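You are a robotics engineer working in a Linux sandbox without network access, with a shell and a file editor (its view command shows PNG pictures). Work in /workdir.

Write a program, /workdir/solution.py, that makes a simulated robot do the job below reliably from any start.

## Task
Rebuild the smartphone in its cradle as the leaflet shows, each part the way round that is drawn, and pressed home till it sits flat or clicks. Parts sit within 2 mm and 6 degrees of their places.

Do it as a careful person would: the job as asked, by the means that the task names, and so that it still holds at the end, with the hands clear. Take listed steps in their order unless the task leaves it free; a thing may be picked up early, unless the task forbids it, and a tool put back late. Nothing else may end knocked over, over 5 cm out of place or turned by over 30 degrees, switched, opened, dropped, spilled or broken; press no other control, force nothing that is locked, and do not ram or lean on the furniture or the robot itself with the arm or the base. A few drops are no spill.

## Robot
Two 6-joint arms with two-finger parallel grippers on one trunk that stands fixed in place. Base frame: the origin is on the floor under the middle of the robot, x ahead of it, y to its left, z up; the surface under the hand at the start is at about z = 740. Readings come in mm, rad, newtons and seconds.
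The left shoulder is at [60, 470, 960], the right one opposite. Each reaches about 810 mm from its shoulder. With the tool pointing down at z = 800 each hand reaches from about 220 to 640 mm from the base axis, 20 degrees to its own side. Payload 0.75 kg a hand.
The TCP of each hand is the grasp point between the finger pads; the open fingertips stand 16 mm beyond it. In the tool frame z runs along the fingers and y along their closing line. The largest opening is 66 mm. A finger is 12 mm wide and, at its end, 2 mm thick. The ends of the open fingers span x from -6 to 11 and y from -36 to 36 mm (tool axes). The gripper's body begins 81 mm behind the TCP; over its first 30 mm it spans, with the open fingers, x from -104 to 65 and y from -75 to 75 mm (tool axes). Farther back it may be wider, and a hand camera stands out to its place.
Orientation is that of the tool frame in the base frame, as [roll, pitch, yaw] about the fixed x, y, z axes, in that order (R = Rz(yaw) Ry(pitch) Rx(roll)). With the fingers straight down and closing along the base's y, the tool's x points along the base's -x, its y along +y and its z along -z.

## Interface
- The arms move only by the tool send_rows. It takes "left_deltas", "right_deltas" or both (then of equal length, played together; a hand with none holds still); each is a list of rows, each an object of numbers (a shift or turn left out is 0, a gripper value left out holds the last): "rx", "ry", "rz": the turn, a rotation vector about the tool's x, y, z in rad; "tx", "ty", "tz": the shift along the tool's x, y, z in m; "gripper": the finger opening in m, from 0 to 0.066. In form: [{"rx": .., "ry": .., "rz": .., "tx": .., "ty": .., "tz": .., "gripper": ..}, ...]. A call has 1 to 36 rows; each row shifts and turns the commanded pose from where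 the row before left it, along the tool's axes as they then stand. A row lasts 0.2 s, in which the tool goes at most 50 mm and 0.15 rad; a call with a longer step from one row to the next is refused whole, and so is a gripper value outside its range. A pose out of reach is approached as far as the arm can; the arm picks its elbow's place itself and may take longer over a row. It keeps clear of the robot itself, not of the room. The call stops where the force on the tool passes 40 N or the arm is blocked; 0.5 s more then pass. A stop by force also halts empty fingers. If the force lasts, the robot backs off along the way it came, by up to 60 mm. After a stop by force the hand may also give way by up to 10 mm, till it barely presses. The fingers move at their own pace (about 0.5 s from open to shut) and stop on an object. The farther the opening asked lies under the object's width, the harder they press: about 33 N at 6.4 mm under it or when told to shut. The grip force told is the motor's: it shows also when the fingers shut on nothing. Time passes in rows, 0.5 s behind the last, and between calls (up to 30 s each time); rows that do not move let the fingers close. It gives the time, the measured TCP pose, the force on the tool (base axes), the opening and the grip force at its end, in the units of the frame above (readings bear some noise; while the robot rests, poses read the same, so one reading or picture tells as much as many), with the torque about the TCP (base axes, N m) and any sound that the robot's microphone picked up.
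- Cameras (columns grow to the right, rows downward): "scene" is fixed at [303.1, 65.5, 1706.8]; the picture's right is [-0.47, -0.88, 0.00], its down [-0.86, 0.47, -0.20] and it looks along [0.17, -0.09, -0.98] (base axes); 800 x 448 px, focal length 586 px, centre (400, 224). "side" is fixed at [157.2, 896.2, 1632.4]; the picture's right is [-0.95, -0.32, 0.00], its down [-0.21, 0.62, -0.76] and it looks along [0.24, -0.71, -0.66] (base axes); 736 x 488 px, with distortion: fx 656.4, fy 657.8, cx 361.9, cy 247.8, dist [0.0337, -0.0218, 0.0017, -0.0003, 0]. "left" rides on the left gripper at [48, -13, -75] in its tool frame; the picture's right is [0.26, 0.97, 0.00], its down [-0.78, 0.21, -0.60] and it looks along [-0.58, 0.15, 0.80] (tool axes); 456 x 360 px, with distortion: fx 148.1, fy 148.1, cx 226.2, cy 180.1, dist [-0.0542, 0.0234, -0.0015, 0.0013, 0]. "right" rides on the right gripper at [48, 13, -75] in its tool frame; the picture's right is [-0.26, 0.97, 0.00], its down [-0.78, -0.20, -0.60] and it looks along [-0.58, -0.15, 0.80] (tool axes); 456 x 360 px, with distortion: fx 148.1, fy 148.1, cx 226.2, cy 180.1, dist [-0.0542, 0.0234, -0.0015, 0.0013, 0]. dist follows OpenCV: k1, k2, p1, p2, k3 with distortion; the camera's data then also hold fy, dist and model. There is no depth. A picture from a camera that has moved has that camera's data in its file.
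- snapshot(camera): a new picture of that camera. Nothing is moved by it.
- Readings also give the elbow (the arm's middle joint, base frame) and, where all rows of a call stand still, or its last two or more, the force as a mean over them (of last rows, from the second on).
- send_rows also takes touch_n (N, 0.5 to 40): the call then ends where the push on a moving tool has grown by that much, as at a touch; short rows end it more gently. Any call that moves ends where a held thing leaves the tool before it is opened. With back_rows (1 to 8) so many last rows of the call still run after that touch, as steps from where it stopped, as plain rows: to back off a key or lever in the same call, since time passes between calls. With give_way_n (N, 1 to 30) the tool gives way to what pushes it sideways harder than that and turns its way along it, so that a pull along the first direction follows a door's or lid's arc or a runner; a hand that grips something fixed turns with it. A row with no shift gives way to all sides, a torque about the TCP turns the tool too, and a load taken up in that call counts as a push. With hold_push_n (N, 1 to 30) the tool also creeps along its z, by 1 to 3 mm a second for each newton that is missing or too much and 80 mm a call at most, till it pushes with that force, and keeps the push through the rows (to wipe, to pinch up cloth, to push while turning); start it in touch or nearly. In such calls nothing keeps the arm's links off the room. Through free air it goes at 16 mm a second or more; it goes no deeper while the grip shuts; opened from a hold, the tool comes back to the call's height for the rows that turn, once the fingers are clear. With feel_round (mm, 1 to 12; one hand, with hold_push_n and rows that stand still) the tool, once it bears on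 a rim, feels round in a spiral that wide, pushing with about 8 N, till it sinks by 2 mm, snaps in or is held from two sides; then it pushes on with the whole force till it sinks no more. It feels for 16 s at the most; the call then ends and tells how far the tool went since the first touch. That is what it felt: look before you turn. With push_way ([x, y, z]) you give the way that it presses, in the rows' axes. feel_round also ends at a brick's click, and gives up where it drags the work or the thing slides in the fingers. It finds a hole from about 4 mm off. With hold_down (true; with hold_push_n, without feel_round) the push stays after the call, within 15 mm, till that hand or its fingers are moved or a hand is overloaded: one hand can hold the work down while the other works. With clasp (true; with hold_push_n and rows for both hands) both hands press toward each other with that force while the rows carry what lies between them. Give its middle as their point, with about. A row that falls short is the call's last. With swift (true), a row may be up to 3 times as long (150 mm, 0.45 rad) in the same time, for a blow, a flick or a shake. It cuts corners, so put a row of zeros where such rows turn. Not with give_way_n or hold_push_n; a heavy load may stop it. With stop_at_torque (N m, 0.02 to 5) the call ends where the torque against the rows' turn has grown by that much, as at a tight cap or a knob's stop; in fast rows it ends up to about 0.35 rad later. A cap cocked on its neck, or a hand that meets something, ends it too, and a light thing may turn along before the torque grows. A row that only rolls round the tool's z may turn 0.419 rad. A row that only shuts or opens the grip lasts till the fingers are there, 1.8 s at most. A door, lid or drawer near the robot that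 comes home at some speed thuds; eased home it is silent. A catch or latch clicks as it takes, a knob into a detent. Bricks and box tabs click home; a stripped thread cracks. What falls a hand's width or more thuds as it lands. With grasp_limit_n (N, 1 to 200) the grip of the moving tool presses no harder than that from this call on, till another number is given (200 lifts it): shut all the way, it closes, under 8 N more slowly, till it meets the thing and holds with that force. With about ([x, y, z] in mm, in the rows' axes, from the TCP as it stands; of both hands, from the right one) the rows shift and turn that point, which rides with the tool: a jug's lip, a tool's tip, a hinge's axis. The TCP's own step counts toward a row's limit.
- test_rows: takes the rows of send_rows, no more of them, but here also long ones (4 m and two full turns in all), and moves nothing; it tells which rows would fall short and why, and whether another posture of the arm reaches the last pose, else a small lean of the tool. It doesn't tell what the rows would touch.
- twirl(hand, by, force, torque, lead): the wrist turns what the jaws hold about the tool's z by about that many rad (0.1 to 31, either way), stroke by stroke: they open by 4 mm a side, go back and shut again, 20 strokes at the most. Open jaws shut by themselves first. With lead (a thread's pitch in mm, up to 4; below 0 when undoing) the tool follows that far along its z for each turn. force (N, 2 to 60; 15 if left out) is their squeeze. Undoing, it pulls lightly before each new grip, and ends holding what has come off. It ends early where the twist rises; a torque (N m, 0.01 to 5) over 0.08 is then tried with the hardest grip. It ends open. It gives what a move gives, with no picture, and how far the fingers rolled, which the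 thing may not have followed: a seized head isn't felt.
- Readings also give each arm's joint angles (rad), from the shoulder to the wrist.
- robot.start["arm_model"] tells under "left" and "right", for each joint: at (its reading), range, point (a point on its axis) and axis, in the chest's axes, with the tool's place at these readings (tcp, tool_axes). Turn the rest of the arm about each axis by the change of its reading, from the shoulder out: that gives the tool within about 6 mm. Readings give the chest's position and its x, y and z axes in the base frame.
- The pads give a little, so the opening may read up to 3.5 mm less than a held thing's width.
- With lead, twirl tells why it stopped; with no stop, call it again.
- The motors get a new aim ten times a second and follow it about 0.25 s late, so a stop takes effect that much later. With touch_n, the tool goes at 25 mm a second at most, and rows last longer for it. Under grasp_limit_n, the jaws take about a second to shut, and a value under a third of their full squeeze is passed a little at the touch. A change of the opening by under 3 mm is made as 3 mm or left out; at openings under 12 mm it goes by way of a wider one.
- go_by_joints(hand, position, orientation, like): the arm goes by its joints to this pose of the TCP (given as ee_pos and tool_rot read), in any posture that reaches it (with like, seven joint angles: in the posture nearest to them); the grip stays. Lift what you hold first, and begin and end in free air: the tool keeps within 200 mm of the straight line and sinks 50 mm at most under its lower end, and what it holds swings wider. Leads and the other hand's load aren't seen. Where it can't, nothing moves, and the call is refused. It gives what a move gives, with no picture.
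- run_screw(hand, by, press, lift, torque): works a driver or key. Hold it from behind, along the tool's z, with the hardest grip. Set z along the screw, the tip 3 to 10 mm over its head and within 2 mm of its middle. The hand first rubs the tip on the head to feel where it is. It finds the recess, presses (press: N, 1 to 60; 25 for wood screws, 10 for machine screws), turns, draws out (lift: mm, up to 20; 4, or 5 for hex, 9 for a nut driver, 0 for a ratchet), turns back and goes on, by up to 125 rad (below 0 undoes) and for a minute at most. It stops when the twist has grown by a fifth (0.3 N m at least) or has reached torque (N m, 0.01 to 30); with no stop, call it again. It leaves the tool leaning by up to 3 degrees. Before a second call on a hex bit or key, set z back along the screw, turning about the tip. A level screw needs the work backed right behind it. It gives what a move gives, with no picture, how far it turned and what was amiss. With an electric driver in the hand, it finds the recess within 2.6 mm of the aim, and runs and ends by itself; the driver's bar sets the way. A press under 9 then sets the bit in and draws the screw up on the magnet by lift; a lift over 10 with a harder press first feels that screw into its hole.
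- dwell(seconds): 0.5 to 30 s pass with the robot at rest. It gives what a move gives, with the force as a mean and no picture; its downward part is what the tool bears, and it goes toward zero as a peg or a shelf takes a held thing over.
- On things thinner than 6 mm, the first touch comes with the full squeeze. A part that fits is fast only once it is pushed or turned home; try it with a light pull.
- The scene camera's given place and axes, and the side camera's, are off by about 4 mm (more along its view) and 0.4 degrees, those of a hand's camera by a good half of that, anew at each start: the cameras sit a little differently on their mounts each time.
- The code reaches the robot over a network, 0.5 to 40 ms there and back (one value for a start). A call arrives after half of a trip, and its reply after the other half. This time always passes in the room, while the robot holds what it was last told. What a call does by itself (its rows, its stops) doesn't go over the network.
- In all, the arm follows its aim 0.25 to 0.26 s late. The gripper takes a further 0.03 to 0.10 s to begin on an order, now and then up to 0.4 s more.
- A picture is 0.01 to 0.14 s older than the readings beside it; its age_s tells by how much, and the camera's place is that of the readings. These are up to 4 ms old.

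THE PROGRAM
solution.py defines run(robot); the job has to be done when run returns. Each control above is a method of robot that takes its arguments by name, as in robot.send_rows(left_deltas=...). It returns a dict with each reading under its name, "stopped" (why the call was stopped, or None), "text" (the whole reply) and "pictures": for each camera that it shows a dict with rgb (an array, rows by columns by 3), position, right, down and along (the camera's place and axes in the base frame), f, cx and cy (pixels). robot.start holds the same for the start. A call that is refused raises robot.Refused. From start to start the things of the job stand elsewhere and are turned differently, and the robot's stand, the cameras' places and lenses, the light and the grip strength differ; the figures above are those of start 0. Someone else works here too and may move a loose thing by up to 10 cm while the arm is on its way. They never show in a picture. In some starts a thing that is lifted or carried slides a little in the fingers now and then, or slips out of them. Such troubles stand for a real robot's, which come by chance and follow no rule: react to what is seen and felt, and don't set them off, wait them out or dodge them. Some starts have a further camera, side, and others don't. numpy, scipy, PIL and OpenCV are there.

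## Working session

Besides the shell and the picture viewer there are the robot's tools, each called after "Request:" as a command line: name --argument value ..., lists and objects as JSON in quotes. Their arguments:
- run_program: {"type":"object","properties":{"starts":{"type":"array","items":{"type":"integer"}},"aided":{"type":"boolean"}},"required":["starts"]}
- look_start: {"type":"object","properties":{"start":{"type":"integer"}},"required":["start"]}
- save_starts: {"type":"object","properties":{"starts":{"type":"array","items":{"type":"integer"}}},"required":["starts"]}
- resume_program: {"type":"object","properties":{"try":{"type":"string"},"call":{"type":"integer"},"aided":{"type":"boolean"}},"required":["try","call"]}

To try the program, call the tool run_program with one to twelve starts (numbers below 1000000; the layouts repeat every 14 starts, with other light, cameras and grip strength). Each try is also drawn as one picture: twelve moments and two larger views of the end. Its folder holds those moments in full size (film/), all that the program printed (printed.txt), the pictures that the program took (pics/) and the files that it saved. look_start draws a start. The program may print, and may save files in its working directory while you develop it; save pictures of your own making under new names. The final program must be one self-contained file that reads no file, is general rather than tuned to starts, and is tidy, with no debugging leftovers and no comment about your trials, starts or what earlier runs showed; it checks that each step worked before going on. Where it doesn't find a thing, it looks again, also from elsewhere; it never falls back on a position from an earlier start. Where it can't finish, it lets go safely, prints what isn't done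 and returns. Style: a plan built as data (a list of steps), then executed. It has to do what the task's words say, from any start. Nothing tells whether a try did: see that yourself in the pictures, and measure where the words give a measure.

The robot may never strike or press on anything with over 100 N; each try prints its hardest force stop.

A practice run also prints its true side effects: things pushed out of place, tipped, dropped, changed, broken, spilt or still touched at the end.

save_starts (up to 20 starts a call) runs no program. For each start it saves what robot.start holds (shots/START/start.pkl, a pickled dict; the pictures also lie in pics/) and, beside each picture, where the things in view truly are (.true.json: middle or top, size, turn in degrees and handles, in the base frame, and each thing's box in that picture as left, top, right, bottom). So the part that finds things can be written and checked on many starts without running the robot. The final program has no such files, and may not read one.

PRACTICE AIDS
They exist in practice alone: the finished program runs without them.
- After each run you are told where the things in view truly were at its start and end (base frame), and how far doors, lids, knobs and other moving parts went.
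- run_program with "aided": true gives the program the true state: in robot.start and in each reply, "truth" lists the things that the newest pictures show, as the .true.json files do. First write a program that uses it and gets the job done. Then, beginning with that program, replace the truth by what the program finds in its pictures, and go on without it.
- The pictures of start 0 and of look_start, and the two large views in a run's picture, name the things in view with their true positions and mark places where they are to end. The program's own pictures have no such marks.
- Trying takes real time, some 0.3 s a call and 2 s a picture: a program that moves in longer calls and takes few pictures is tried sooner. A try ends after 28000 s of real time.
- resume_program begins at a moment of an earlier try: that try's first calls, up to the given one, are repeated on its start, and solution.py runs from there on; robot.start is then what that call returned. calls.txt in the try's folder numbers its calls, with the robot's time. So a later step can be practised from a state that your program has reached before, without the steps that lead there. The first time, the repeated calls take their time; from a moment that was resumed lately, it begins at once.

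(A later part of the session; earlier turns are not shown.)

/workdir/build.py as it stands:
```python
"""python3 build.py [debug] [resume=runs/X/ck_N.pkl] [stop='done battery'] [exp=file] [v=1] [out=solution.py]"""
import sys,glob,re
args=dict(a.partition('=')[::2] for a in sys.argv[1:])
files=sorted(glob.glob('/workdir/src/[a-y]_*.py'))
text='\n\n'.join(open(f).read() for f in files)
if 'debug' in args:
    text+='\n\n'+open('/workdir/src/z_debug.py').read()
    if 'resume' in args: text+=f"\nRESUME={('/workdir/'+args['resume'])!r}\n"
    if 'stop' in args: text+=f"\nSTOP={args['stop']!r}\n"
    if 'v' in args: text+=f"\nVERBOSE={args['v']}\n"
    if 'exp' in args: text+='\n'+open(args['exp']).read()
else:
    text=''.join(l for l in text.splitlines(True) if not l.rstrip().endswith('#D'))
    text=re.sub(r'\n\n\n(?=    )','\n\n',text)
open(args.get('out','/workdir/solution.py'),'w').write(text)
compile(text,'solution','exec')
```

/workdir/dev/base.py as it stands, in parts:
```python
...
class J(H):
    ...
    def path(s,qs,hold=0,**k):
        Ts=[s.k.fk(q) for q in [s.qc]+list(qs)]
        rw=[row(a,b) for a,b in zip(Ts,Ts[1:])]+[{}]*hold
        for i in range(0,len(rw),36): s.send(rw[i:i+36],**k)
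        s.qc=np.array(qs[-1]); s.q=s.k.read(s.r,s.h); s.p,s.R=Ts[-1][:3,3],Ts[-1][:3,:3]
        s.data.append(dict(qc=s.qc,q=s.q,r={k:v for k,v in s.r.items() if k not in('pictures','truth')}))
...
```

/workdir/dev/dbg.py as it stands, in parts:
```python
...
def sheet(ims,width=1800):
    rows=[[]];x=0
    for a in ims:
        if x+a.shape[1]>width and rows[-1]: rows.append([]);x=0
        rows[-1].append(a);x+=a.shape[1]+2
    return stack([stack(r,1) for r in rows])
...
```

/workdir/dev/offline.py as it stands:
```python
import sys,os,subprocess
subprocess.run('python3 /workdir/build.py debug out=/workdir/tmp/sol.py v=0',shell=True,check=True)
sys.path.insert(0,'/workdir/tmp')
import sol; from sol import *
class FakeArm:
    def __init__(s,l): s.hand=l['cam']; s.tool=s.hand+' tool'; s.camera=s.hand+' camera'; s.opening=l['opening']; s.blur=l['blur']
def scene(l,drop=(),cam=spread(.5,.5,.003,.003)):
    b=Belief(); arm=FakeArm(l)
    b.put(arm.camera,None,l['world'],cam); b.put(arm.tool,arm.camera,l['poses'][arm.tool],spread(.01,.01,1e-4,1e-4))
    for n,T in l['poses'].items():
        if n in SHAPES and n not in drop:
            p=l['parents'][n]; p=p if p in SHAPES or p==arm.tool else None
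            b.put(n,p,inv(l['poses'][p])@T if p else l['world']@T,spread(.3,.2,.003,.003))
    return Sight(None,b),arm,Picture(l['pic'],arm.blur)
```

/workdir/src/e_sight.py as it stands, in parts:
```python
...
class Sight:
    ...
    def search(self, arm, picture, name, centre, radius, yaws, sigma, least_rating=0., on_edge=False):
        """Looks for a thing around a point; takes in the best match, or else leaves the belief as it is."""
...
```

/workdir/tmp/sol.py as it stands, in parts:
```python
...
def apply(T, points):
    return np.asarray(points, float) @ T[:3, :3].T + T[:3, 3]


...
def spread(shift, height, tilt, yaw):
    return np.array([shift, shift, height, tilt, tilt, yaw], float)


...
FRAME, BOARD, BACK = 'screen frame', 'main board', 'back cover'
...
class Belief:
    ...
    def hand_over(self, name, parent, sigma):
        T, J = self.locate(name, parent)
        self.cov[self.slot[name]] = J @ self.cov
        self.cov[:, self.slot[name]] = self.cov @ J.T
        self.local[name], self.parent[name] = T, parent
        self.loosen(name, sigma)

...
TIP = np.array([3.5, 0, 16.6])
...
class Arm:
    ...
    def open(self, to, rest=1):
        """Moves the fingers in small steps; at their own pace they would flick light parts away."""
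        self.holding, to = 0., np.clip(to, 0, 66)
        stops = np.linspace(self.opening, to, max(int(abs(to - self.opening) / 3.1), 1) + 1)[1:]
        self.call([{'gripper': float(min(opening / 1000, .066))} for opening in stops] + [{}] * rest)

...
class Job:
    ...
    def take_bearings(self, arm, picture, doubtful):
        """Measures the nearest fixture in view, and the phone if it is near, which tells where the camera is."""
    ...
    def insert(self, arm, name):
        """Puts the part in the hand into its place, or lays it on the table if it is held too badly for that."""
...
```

```bash
cd /workdir && cat > tmp/o121.py <<'E'
import sys; sys.path.insert(0,'/workdir/dev')
from offline import *
import dbg
ims=[]
for run,n,name in (('111_start121',95,'loudspeaker'),('111_start118',163,'vibration unit')):
    sol.VERBOSE=-1
    l=pickle.load(open(f'/workdir/runs/{run}/log.pkl','rb'))[n]
    s,arm,pic=scene(l,cam=spread(2,2,.01,.01)); b=s.belief
    tip=apply(l['world']@l['poses'][l['cam']+' tool'],TIP)
    b.hand_over(name,None,spread(1,1,.1,.1))
    job=Job.__new__(Job); job.belief,job.sight,job.home=b,s,{FRAME}; arm.tip=lambda: tip
    job.take_bearings(arm,pic,[name]); sol.VERBOSE=2; print(tip)
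    print(job.search(arm,pic,name,tip[0]+15,tip[1]))
    ims.append(np.ascontiguousarray(l['pic']['rgb'][...,::-1]))
cv2.imwrite('/workdir/tmp/v.png',dbg.sheet(ims,1400))
E
python3 tmp/o121.py | cut -c1-110 | head -40; grep -A12 "picture 95 " runs/111_start121/trace.txt | cut -c1-110
```

```text
[456.65 106.75 808.45]
   candidate loudspeaker [476.11 127.73 761.33] -90.0 True 0.53 0.34 0.96 view 0.85 0.78
   candidate loudspeaker [476.11 127.73 766.33] -90.0 False 0.61 0.41 1.01 view 0.78 0.42
   candidate loudspeaker [474.55 126.17 761.31] 0.0 True 0.53 0.27 0.76 view 0.84 0.78
   candidate loudspeaker [474.55 126.17 766.31] 0.0 False 0.56 0.28 0.85 view 0.78 0.46
   candidate loudspeaker [475.31  73.91 761.38] 0.0 True 0.75 0.48 1.26 view 0.85 0.80
   candidate loudspeaker [475.31  73.91 766.38] 0.0 False 0.81 0.56 1.36 view 0.79 0.59
   candidate loudspeaker [481.38  73.33 762.01] 0.0 True 0.65 0.39 0.96 view 0.68 0.67
   candidate loudspeaker [481.38  73.33 767.01] 0.0 False 0.81 0.66 1.47 view 0.69 0.59
   candidate loudspeaker [475.82  95.16 762.56] -90.0 True 0.43 0.20 0.44 view 0.79 0.76
   candidate loudspeaker [475.82  95.16 767.56] -90.0 False 0.48 0.34 0.81 view 0.72 0.57
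   candidate loudspeaker [489.98 127.7  761.83] -90.0 True 0.43 0.20 0.42 view 0.90 0.83
   candidate loudspeaker [489.98 127.7  766.83] -90.0 False 0.47 0.30 0.75 view 0.90 0.67
   candidate loudspeaker [475.04  88.98 762.59] -90.0 True 0.48 0.29 0.70 view 0.81 0.79
   candidate loudspeaker [475.04  88.98 767.59] -90.0 False 0.63 0.44 1.07 view 0.74 0.61
   candidate loudspeaker [476.89 127.73 761.31] 75.0 True 0.48 0.15 0.49 view 0.81 0.75
   candidate loudspeaker [476.89 127.73 766.31] 75.0 False 0.81 -0.02 0.79 view 0.66 0.33
   see l loudspeaker     like 0.75 sup 0.48 shift [ 0.03  0.93 -1.09] [  7.  -9. -42.] chi 0.6 blur 0.61
   see l loudspeaker     like 0.73 sup 0.47 shift [ 0.2   0.01 -0.43] [  3.  -8. -23.] chi 0.4 blur 0.61
True
[451.02 131.55 808.42]
   candidate vibration unit [537.93 230.27 759.34] 78.0 True 0.53 0.20 0.62 view 1.00 0.99
   candidate vibration unit [537.93 230.27 764.34] 78.0 False 0.56 0.29 0.97 view 1.00 0.99
   candidate vibration unit [537.93 229.48 759.34] -117.0 True 0.52 0.21 0.60 view 1.00 0.99
   candidate vibration unit [537.93 229.48 764.34] -117.0 False 0.57 0.31 0.98 view 1.00 0.99
   candidate vibration unit [539.6  236.71 759.24] 78.0 True 0.59 0.20 0.71 view 0.99 0.98
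   candidate vibration unit [539.6  236.71 764.24] 78.0 False 0.62 0.31 1.08 view 0.99 0.98
   candidate vibration unit [541.23 243.93 759.19] 78.0 True 0.62 0.20 0.73 view 0.98 0.97
   candidate vibration unit [541.23 243.93 764.19] 78.0 False 0.66 0.30 1.02 view 0.97 0.96
   candidate vibration unit [536.27 223.85 759.44] 78.0 True 0.59 0.22 0.67 view 1.00 1.00
   candidate vibration unit [536.27 223.85 764.44] 78.0 False 0.65 0.33 1.05 view 1.00 0.99
   candidate vibration unit [538.76 230.3  759.3 ] 138.0 True 0.24 0.16 0.23 view 1.00 0.99
   candidate vibration unit [538.76 230.3  764.3 ] 138.0 False 0.28 0.25 0.64 view 1.00 0.98
   candidate vibration unit [488.12  21.95 762.69] 168.0 True 0.84 0.47 1.09 view 0.99 0.99
   candidate vibration unit [488.12  21.95 767.69] 168.0 False 0.88 0.64 1.29 view 0.98 0.98
   candidate vibration unit [556.24 255.72 746.57] 168.0 True 0.35 0.06 0.29 view 0.61 0.59
   candidate vibration unit [556.24 255.72 751.57] 168.0 False 0.16 0.02 0.04 view 0.65 0.60
   see l vibration unit  like 0.84 sup 0.47 shift [-0.56 -0.53 -0.42] [-3. -6. 32.] chi 0.4 blur 0.85
   see l vibration unit  like 0.84 sup 0.47 shift [-0.05  0.02 -0.2 ] [ 7. -3. -8.] chi 0.2 blur 0.87
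True
  picture 95 t=762.1
   see l cradle          like 0.95 sup 0.81 shift [-0.43  0.13 -0.19] [2. 1. 1.] chi 0.9 blur 0.66
   see l screen frame    like 0.96 sup 0.77 shift [-0.05 -0.05  0.02] [-2. -0.  1.] chi 1.2 blur 0.64
     rough 0.231 [484.    70.93] 0.0
     rough 0.204 [478.19 128.25] -90.0
     rough 0.201 [476.53 126.58] 0.0
     rough 0.140 [493.14  70.93] 0.0
     rough 0.111 [493.14 128.25] -90.0
     rough 0.109 [477.36  70.1 ] 0.0
     rough 0.088 [346.95 122.43] -45.0
     rough 0.032 [478.19 108.31] -90.0
   candidate loudspeaker [481.13  74.18 762.58] 0.0 True 0.68 0.43 1.08 view 0.74 0.71
   candidate loudspeaker [481.13  74.18 767.58] 0.0 False 0.79 0.64 1.43 view 0.71 0.59
```

View /workdir/tmp/v.png

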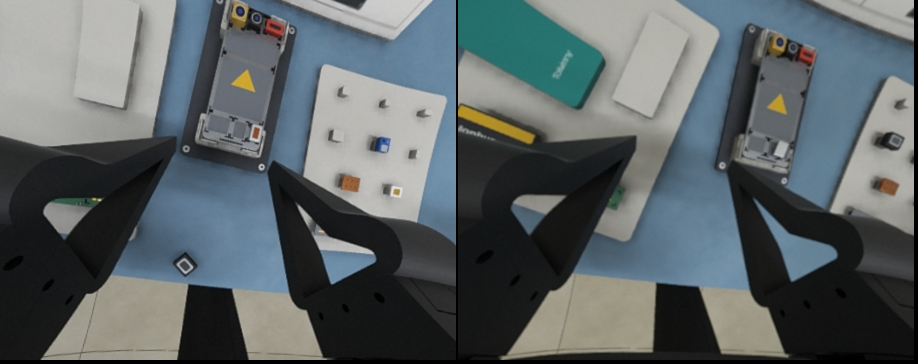

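```bash
cd /workdir && ls src && wc -l src/*.py && python3 build.py && python3 -m py_compile solution.py && wc solution.py && awk 'length>140' solution.py | head && grep -n "#D\|debug\|print(" solution.py | head -30
```

```text
a_head.py
b_models.py
c_match.py
d_arm.py
e_sight.py
f_job.py
z_debug.py
    80 src/a_head.py
   205 src/b_models.py
   258 src/c_match.py
   303 src/d_arm.py
   203 src/e_sight.py
   730 src/f_job.py
    74 src/z_debug.py
  1853 total
 1748 11713 94169 solution.py
1747:        print(f'Stopped: {trouble}. Not fitted:', ', '.join(name for name in PARTS if name not in job.home))
```

```bash
cd /workdir && diff <(cat tmp/src_110/*.py) <(cat src/*.py) | head -400
```

```text
65a66,69
> def quarter_of(direction):
>     return int(np.round(np.arctan2(direction[1], direction[0]) / (np.pi / 2) + .01)) % 4
> 
> 
105a110
> COVER_LENSES = [(54, 19.6, 9), (54, 3, 9)]
171,172c176
<         way = int(np.round(np.arctan2(out[1], out[0]) / (np.pi / 2) + .01)) % 4
<         faces.append((np.array([low[i], low[i + 1], high[i + 1], high[i]]), f'{paint}|{way}'))
---
>         faces.append((np.array([low[i], low[i + 1], high[i + 1], high[i]]), f'{paint}|{quarter_of(out)}'))
210,211c214,215
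< def standing(shape):
<     """A part's shape as it is lit when it stands on an edge: its sides bright, its faces in the shade."""
---
> def standing(shape, way):
>     """A part's shape as it is lit when it stands with this side up: that one bright, all others in the shade."""
213c217
<     shape.paints = [paint.partition('|')[0] if '|' in paint else paint + '|0' for paint in shape.paints]
---
>     shape.paints = [paint[:-2] if paint.endswith(f'|{way}') else paint + ('|' if '|' in paint else '||') for paint in shape.paints]
280c284
< STANDING = {name: standing(SHAPES[name]) for name in PARTS if edges_of(name)}
---
> STANDING = {name: [standing(SHAPES[name], way) for way in range(4)] for name in PARTS if edges_of(name)}
289,290c293,294
<     name, _, side = paint.partition('|')
<     return RGB_TO_YCC @ np.array(PAINTS.get(name, (0, 0, 0)), np.float32) * (.72 if side else 1)
---
>     """A paint's colour, a shade darker for each bar behind its name."""
>     return RGB_TO_YCC @ np.array(PAINTS.get(paint.partition('|')[0], (0, 0, 0)), np.float32) * .72 ** paint.count('|')
685c689
<         self.aim = self.angles
---
>         self.aim, self.stopped = self.angles, False
734c738,739
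<         ran = not reply['stopped'] and 'out of reach' not in reply['text']
---
>         self.stopped = bool(reply['stopped'])
>         ran = not self.stopped and 'out of reach' not in reply['text']
830,831c835,837
<         Where they stop just short time after time, they rest on something, which will do for the height."""
<         short = 0
---
>         Where they stop just short time after time, they rest on something, which will do for the height;
>         where they stop far short, something is in the way."""
>         short, blocked, sag = 0, 0, self.sag
834c840
<             short = short + 1 if -2 < miss[2] < -height else 0
---
>             short, blocked = short + 1 if -2 < miss[2] < -height else 0, blocked + 1 if miss[2] < -4 else 0
836a843,845
>             if self.stopped or blocked > 2:
>                 self.sag = sag
>                 break
861a871,874
>     def shape_of(self, name):
>         up = self.belief.pose(name)[2, :3]
>         return STANDING[name][quarter_of(up)] if name in STANDING and abs(up[2]) < .5 else SHAPES[name]
> 
863,864c876
<         return [((STANDING if name in STANDING and abs(self.belief.pose(name)[2, 2]) < .5 else SHAPES)[name],
<                  self.belief.pose(name, seen_from)) for name in names]
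---
>         return [(self.shape_of(name), self.belief.pose(name, seen_from)) for name in names]
947,948c959
<         paints, known, _ = from_above([(TABLE, np.eye(4))] + self.bodies(self.others(family)), *centre[:2], radius + half, pitch)
<         steps = (np.arange(len(known)) - len(known) // 2) * pitch
---
>         steps = np.arange(-int(radius / pitch + half / pitch), int(radius / pitch + half / pitch) + 1) * pitch
952,954c963,968
<         hidden = grow(raster([self.fingers(arm)], -2, -2, .02, 200, 200)[0] > 0, 2)
<         cells = np.clip(np.round((points[:, :2] / np.maximum(points[:, 2:], 1) + 2) / .02), 0, 199).astype(int)
<         inside = (inside & ~hidden[cells[:, 1], cells[:, 0]]).reshape(x.shape) & (paints != UNKNOWN)[known] & (x < WORK_DEPTH)
---
>         scene = [self.fingers(arm), (TABLE, inv(camera))] + self.bodies(self.others(family), arm.camera)
>         face, _, faces = raster(scene, -2, -2, .005, 800, 800)
>         paints, owners = map(np.array, zip(*faces))
>         columns, rows = np.clip(np.round((points[:, :2] / np.maximum(points[:, 2:], 1) + 2) / .005), 0, 799).astype(int).T
>         known, hidden = face[rows, columns].reshape(x.shape), grow((owners == 0)[face], 8)[rows, columns]
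>         inside = (inside & ~hidden).reshape(x.shape) & (paints != UNKNOWN)[known] & (x < WORK_DEPTH)
994,995c1008,1009
<         for stance in edges_of(name) if on_edge else [np.eye(4)]:
<             poses = self.candidates(arm, picture, name, stance, np.array(centre, float), radius, yaws, 3 if on_edge else 8)
---
>         for stance in edges_of(name)[:PARTS[name].period // 90] if on_edge else [np.eye(4)]:
>             poses = self.candidates(arm, picture, name, stance, np.array(centre, float), radius, yaws, 4 if on_edge else 8)
1007,1008c1021,1023
<             contrast, share, least = (0, .55, least_rating) if upright else (5, .7, 1.5)
<             if name in LARGE or template.in_view(contrast) > share and rating > least and not sunk(name, pose @ twist(finding[2]), height_under):
---
>             contrast, share, least = (0, .55, least_rating) if upright else (5, .7, max(least_rating, 1.5) if on_edge else 1.5)
>             plain_to_see = template.in_view(contrast) > share and rating > least
>             if name in LARGE or plain_to_see and not sunk(name, pose @ twist(finding[2]), height_under):
1023c1038
<         """Moves poses along the line of sight onto what lies under them, and leaves out those that other parts take up."""
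---
>         """Moves poses along the line of sight onto what lies under them, and leaves out those on other parts and their lenses."""
1024a1040,1042
>         taken = [self.belief.pose(other)[:3, 3] for other in self.others([name, FRAME, BOARD]) if other in PARTS]
>         if 'camera' in name:
>             taken += list(apply(self.belief.pose(BACK), COVER_LENSES))
1029,1031c1047
<             taken = [other for other in self.others([name, FRAME, BOARD]) if other in PARTS
<                      and np.hypot(*(self.belief.pose(other)[:2, 3] - (x, y))) < 7]
<             if z > TABLE_Z - 5 and not taken:
---
>             if z > TABLE_Z - 5 and all(np.hypot(*(spot[:2] - (x, y))) > 7 for spot in taken):
1204c1220
<         """Looks for a part around where it was last believed to be: for a sure match nearby, for any, and for it on edge."""
---
>         """Looks for a part around where it was last believed to be, lying and on edge: for a sure match nearby, then for any."""
1209,1211c1225,1227
<         rounds = [([] if large else places[:5], dict(least_rating=1.8)), (places, {}),
<                   (places if edges_of(name) else [], dict(on_edge=True, radius=75))]
<         for (px, py), options in ((place, options) for some, options in rounds for place in some):
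---
>         stances = [{}] + [dict(on_edge=True, radius=75)] * bool(edges_of(name))
>         looks = chain(product(stances, [] if large else places[:5], [1.75]), product(stances, places, [0.]))
>         for options, (px, py), least_rating in looks:
1215,1216c1231,1232
<             if self.search(arm, picture, name, px, py, **options):
<                 note('FOUND', name, untwist(self.belief.pose(name)) * (1, 1, 1, 57.3, 57.3, 57.3), options, level=0)  #D
---
>             if self.search(arm, picture, name, px, py, least_rating=least_rating, **options):
>                 note('FOUND', name, untwist(self.belief.pose(name)) * (1, 1, 1, 57.3, 57.3, 57.3), options, least_rating, level=0)  #D
```

```bash
cd /workdir && cat src/e_sight.py
```

```text
# ------------------------------------------------------------------------------------------------ sight

WORK_DEPTH = 690.


def tones(colours):
    """Colours in terms in which a change of the light is a mere shift."""
    bright = np.maximum(colours[..., :1], 0)
    return np.concatenate([.5 * np.log((bright + 30) / 200), 2 * colours[..., 1:] / (bright + 50)], -1)


def sunk(name, pose, height_under):
    """Tells whether a part would lie inside other things at this pose, so that it is their edges that match."""
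    length, width, height = PARTS[name].size
    points = apply(pose, at_height(np.vstack([rect(length * s, width * s) for s in (.1, .4, .7)]), height / 2))
    return np.percentile(height_under(points) - points[:, 2], 60) > max(3.5 - height / 2, 1)


class Sight:
    """Measures and finds things in the pictures of the hand cameras."""

    def __init__(self, robot, belief):
        self.robot, self.belief = robot, belief

    def shape_of(self, name):
        up = self.belief.pose(name)[2, :3]
        return STANDING[name][quarter_of(up)] if name in STANDING and abs(up[2]) < .5 else SHAPES[name]

    def bodies(self, names, seen_from=None):
        return [(self.shape_of(name), self.belief.pose(name, seen_from)) for name in names]

    def others(self, but):
        return [name for name in self.belief.local if name in SHAPES and name not in but]

    def fingers(self, arm):
        return finger_shape(arm.opening), self.belief.pose(arm.tool, arm.camera)

    def picture(self, arm):
        taken = self.robot.snapshot(camera=arm.hand)['pictures'][arm.hand]
        log_picture(self, arm, taken)  #D
        return Picture(taken, arm.blur)

    def match(self, arm, picture, name, without=()):
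        """Fits a thing, with what lies on it, to a picture."""
        T, J = self.belief.locate(name, arm.camera)
        prior = J @ self.belief.cov @ J.T + np.diag(np.square(spread(.06, .1, .001, .001)))
        names = [] if name == arm.tool else self.belief.family(name, without)
        still = self.bodies(self.others(names), arm.camera) + [(TABLE, self.belief.pose(None, arm.camera))]
        moving, still = (self.bodies(names, arm.camera), still + [self.fingers(arm)]) if names else ([self.fingers(arm)], still)
        size = np.abs(moving[0][0].corners[:, :2]).max()
        doubt = np.sqrt(np.diag(prior) @ np.square([1, 1, .3, .3 * size, .3 * size, size])) * picture.focal[0] / np.linalg.norm(T[:3, 3])
        steps = [step for step, limit in ((6, 6), (3, 2.5), (1.7, 1)) if doubt > limit and size > 6 * step] + [1, 1]
        shift, information, template = align(picture, moving, still, T, prior, steps)
        return template, (J, prior, shift, information)

    def accept(self, arm, name, template, finding):
        likeness, support = template.likeness(), template.support()
        log_match(arm, name, template, finding, likeness, support)  #D
        if likeness < .62 or support < (np.clip(1.25 - likeness, .3, .45) if name in PARTS else .3):
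            return False
        self.belief.learn(*finding)
        if likeness > .8:
            arm.blur = float(np.sqrt(np.clip(arm.blur ** 2 + template.softer, .3, 2.5)))
        return True

    def see(self, arm, picture, name, without=()):
        """Tells whether a thing shows where it is believed to be, and takes in its exact pose if so."""
        return self.accept(arm, name, *self.match(arm, picture, name, without))

    def rating_at(self, arm, picture, name, pose):
        """How much the picture is like a part at this pose on its parent."""
        believed, self.belief.local[name] = self.belief.local[name], pose
        rating = self.match(arm, picture, name)[0].rating()
        self.belief.local[name] = believed
        return rating

    def tell_way_round(self, arm, picture, name):
        """Takes a part to lie the other way round, or on another side, if the picture is clearly more like that."""
        pose, stance = self.belief.local[name], stance_of(name, self.belief.pose(name))
        stands, turns = abs(stance[2, 2]) < .5, faces_of(name)[1:] + [flat(yaw=np.pi)] * (PARTS[name].period == 360)
        others = [(pose @ turned, .4 if stands else .07) for turned in turns]
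        if stands:
            self.belief.loosen(name, spread_in(stance, spread(3, .3, .005, .1)))
            others += [(pose @ inv(stance) @ edge, .2) for edge in edges_of(name) if size_of(name, edge)[2] != size_of(name, stance)[2]]
        ratings = [self.rating_at(arm, picture, name, other) - margin for other, margin in others + [(pose, 0)]]
        note('   ends', name, np.array(ratings), level=2 if np.argmax(ratings) == len(others) else 0)  #D
        if np.argmax(ratings) < len(others) and max(ratings) > 1:
            self.belief.put(name, self.belief.parent[name], others[np.argmax(ratings)][0], spread(3, 1.5, .05, .1))

    def square_yaw(self, arm, picture, name):
        """A complex number whose angle is four times a square part's yaw on its parent; its round lens fits at any yaw."""
        pose = self.belief.local[name]
        return sum(self.rating_at(arm, picture, name, pose @ flat(yaw=i * np.pi / 8 - yaw_of(pose))) * 1j ** i for i in range(4))

    def relief(self, x, y, half, pitch, but):
        """A function that gives the height of the known things under points, for a square around (x, y)."""
        bodies = [(TABLE, np.eye(4))] + self.bodies(self.others(but))
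        heights = from_above(bodies, x, y, half, pitch)[2]

        def height_under(points):
            cells = np.clip(np.round((np.asarray(points)[..., :2] - (x, y)) / pitch).astype(int) + len(heights) // 2, 0, len(heights) - 1)
            return heights[cells[..., 1], cells[..., 0]]
        return height_under

    def candidates(self, arm, picture, name, stance, centre, radius, yaws, count):
        """Level poses around centre at which the picture is more like the thing's top view than like the known things."""
        family = self.belief.family(name)
        bodies, camera = [(shape, stance @ T) for shape, T in self.bodies(family, name)], self.belief.pose(arm.camera)
        corners = np.vstack([apply(T, shape.corners) for shape, T in bodies])
        extent, plane = np.hypot(*corners[:, :2].T).max(), centre[2] + .6 * corners[:, 2].max()
        pitch = max(extent / 45, .8 * (camera[2, 3] - plane) / picture.focal[0])
        half = extent + 6 * pitch
        steps = np.arange(-int(radius / pitch + half / pitch), int(radius / pitch + half / pitch) + 1) * pitch
        x, y = np.meshgrid(steps + centre[0], steps + centre[1])
        points = apply(inv(camera), np.c_[x.ravel(), y.ravel(), np.full(x.size, plane)])
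        colours, inside = picture.sample(points, 1)
        scene = [self.fingers(arm), (TABLE, inv(camera))] + self.bodies(self.others(family), arm.camera)
        face, _, faces = raster(scene, -2, -2, .005, 800, 800)
        paints, owners = map(np.array, zip(*faces))
        columns, rows = np.clip(np.round((points[:, :2] / np.maximum(points[:, 2:], 1) + 2) / .005), 0, 799).astype(int).T
        known, hidden = face[rows, columns].reshape(x.shape), grow((owners == 0)[face], 8)[rows, columns]
        inside = (inside & ~hidden).reshape(x.shape) & (paints != UNKNOWN)[known] & (x < WORK_DEPTH)
        image, behind = tones(colours).reshape(*x.shape, 3), tones(np.array([colour_of(paint) for paint in paints]))[known]
        for limit in (.18, .12, .08):
            plain = inside & np.isin(paints, ('table', 'mat'))[known] & (np.linalg.norm((image - behind)[..., 1:], axis=2) < limit)
            image -= np.median((image - behind)[plain], axis=0) if plain.any() else 0

        def misfit(tone):
            return np.float32(np.minimum(np.square(image - tone).sum(2) / .08, 1) * inside)

        def mean_under(layer, mask, weights=1):
            return cv2.matchTemplate(np.float32(layer), np.float32(mask * weights / mask.sum()), cv2.TM_CCORR)

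        strange, scores = misfit(behind), []
        gains = {paint: strange - misfit(tones(colour_of(paint))) for shape, _ in bodies for paint in set(shape.paints) & set(PAINTS)}
        for yaw in yaws:
            paints, pattern, _ = from_above([(shape, flat(yaw=yaw) @ T) for shape, T in bodies], 0, 0, half, pitch)
            body = (paints != UNKNOWN)[pattern]
            core, ring = ~grow(~body, 1), grow(body, 5) & ~grow(body, 3)
            drawn = smooth(np.float32(tones(np.array([colour_of(paint) for paint in paints]))[pattern]), .7)
            drawn -= drawn[core].mean(0)
            colours = sum(mean_under(gains[paint], body, pattern == number) for number, paint in enumerate(paints) if paint in gains)
            common = sum(mean_under(image[..., i], core, drawn[..., i]) for i in range(3))
            variance = mean_under(np.square(image).sum(2), core) - sum(mean_under(image[..., i], core) ** 2 for i in range(3))
            markings = 2 * common / (variance + np.square(drawn[core]).sum(1).mean() + .001) * mean_under(inside, core) ** 3
            scores.append(colours + markings - .7 * mean_under(np.where(inside, strange, .3), ring))
        scores, found = np.array(scores), []
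        for _ in range(count):
            which, row, column = np.unravel_index(scores.argmax(), scores.shape)
            found.append(flat(*(centre[:2] + (np.array([column, row]) - scores.shape[1] // 2) * pitch), centre[2], yaws[which]))
            note('     rough %.3f' % scores.max(), found[-1][:2, 3], np.degrees(yaws[which]).round(), level=3)  #D
            for layer, yaw in zip(scores, yaws):
                if np.cos(yaw - yaws[which]) > .7 or len(found) > 2:
                    cv2.circle(layer, (column, row), 8, -9, -1)
        return found

    def search(self, arm, picture, name, centre, radius, yaws, sigma, least_rating=0., on_edge=False):
        """Looks for a thing around a point; takes in the best match, or else leaves the belief as it is."""
        belief, guesses, results = self.belief, [], []
        before = dict(belief.local), dict(belief.parent), belief.cov.copy()
        height_under = self.relief(*centre[:2], radius + 100, 2, belief.family(name))
        for stance in edges_of(name)[:PARTS[name].period // 90] if on_edge else [np.eye(4)]:
            poses = self.candidates(arm, picture, name, stance, np.array(centre, float), radius, yaws, 4 if on_edge else 8)
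            poses = self.resting(arm, name, stance, poses, height_under) if name in PARTS else poses
            if on_edge and poses:
                poses += [poses[0] @ flat(yaw=yaw) for yaw in np.radians(np.arange(20, 180, 20))]
            guesses += product(poses, [stance], faces_of(name))
        for place, stance, face in guesses:
            pose, upright = place @ stance @ face, (stance @ face)[2, 2] > .5
            doubt = sigma if upright else spread_in(stance, sigma * (1, 1, .25, .1, .1, 1))
            belief.put(name, None, pose, doubt)
            template, finding = self.match(arm, picture, name)
            rating = template.rating()
            note('   candidate', name, pose[:3, 3], np.degrees(yaw_of(pose)).round(), upright, '%.2f %.2f %.2f view %.2f %.2f' % (template.likeness(), template.support(), rating, template.in_view(0), template.in_view(5)), level=2)  #D
            contrast, share, least = (0, .55, least_rating) if upright else (5, .7, max(least_rating, 1.5) if on_edge else 1.5)
            plain_to_see = template.in_view(contrast) > share and rating > least
            if name in LARGE or plain_to_see and not sunk(name, pose @ twist(finding[2]), height_under):
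                results.append((rating, pose, doubt, template, finding))
                if rating > 1.9:
                    break
        if results:
            _, pose, doubt, template, finding = max(results, key=lambda result: result[0])
            belief.put(name, None, pose, doubt)
            if template.support() > (.55 if on_edge else .45) and self.accept(arm, name, template, finding):
                belief.loosen(name, doubt / 2)
                if self.see(arm, picture, name):
                    return True
        belief.local, belief.parent, belief.cov = before
        return False

    def resting(self, arm, name, stance, poses, height_under):
        """Moves poses along the line of sight onto what lies under them, and leaves out those on other parts and their lenses."""
        (length, width, height), eye = size_of(name, stance), self.belief.pose(arm.camera)[:3, 3]
        taken = [self.belief.pose(other)[:3, 3] for other in self.others([name, FRAME, BOARD]) if other in PARTS]
        if 'camera' in name:
            taken += list(apply(self.belief.pose(BACK), COVER_LENSES))
        kept = []
        for pose in poses:
            z = np.median(height_under(apply(pose, at_height(np.vstack([rect(length * s, width * s) for s in (.1, .3, .5)]), 0))))
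            x, y, _ = eye + (pose[:3, 3] - eye) * (eye[2] - z - .6 * height) / (eye[2] - pose[2, 3] - .6 * height)
            if z > TABLE_Z - 5 and all(np.hypot(*(spot[:2] - (x, y))) > 7 for spot in taken):
                kept.append(flat(x, y, z, yaw_of(pose)))
        return kept
```

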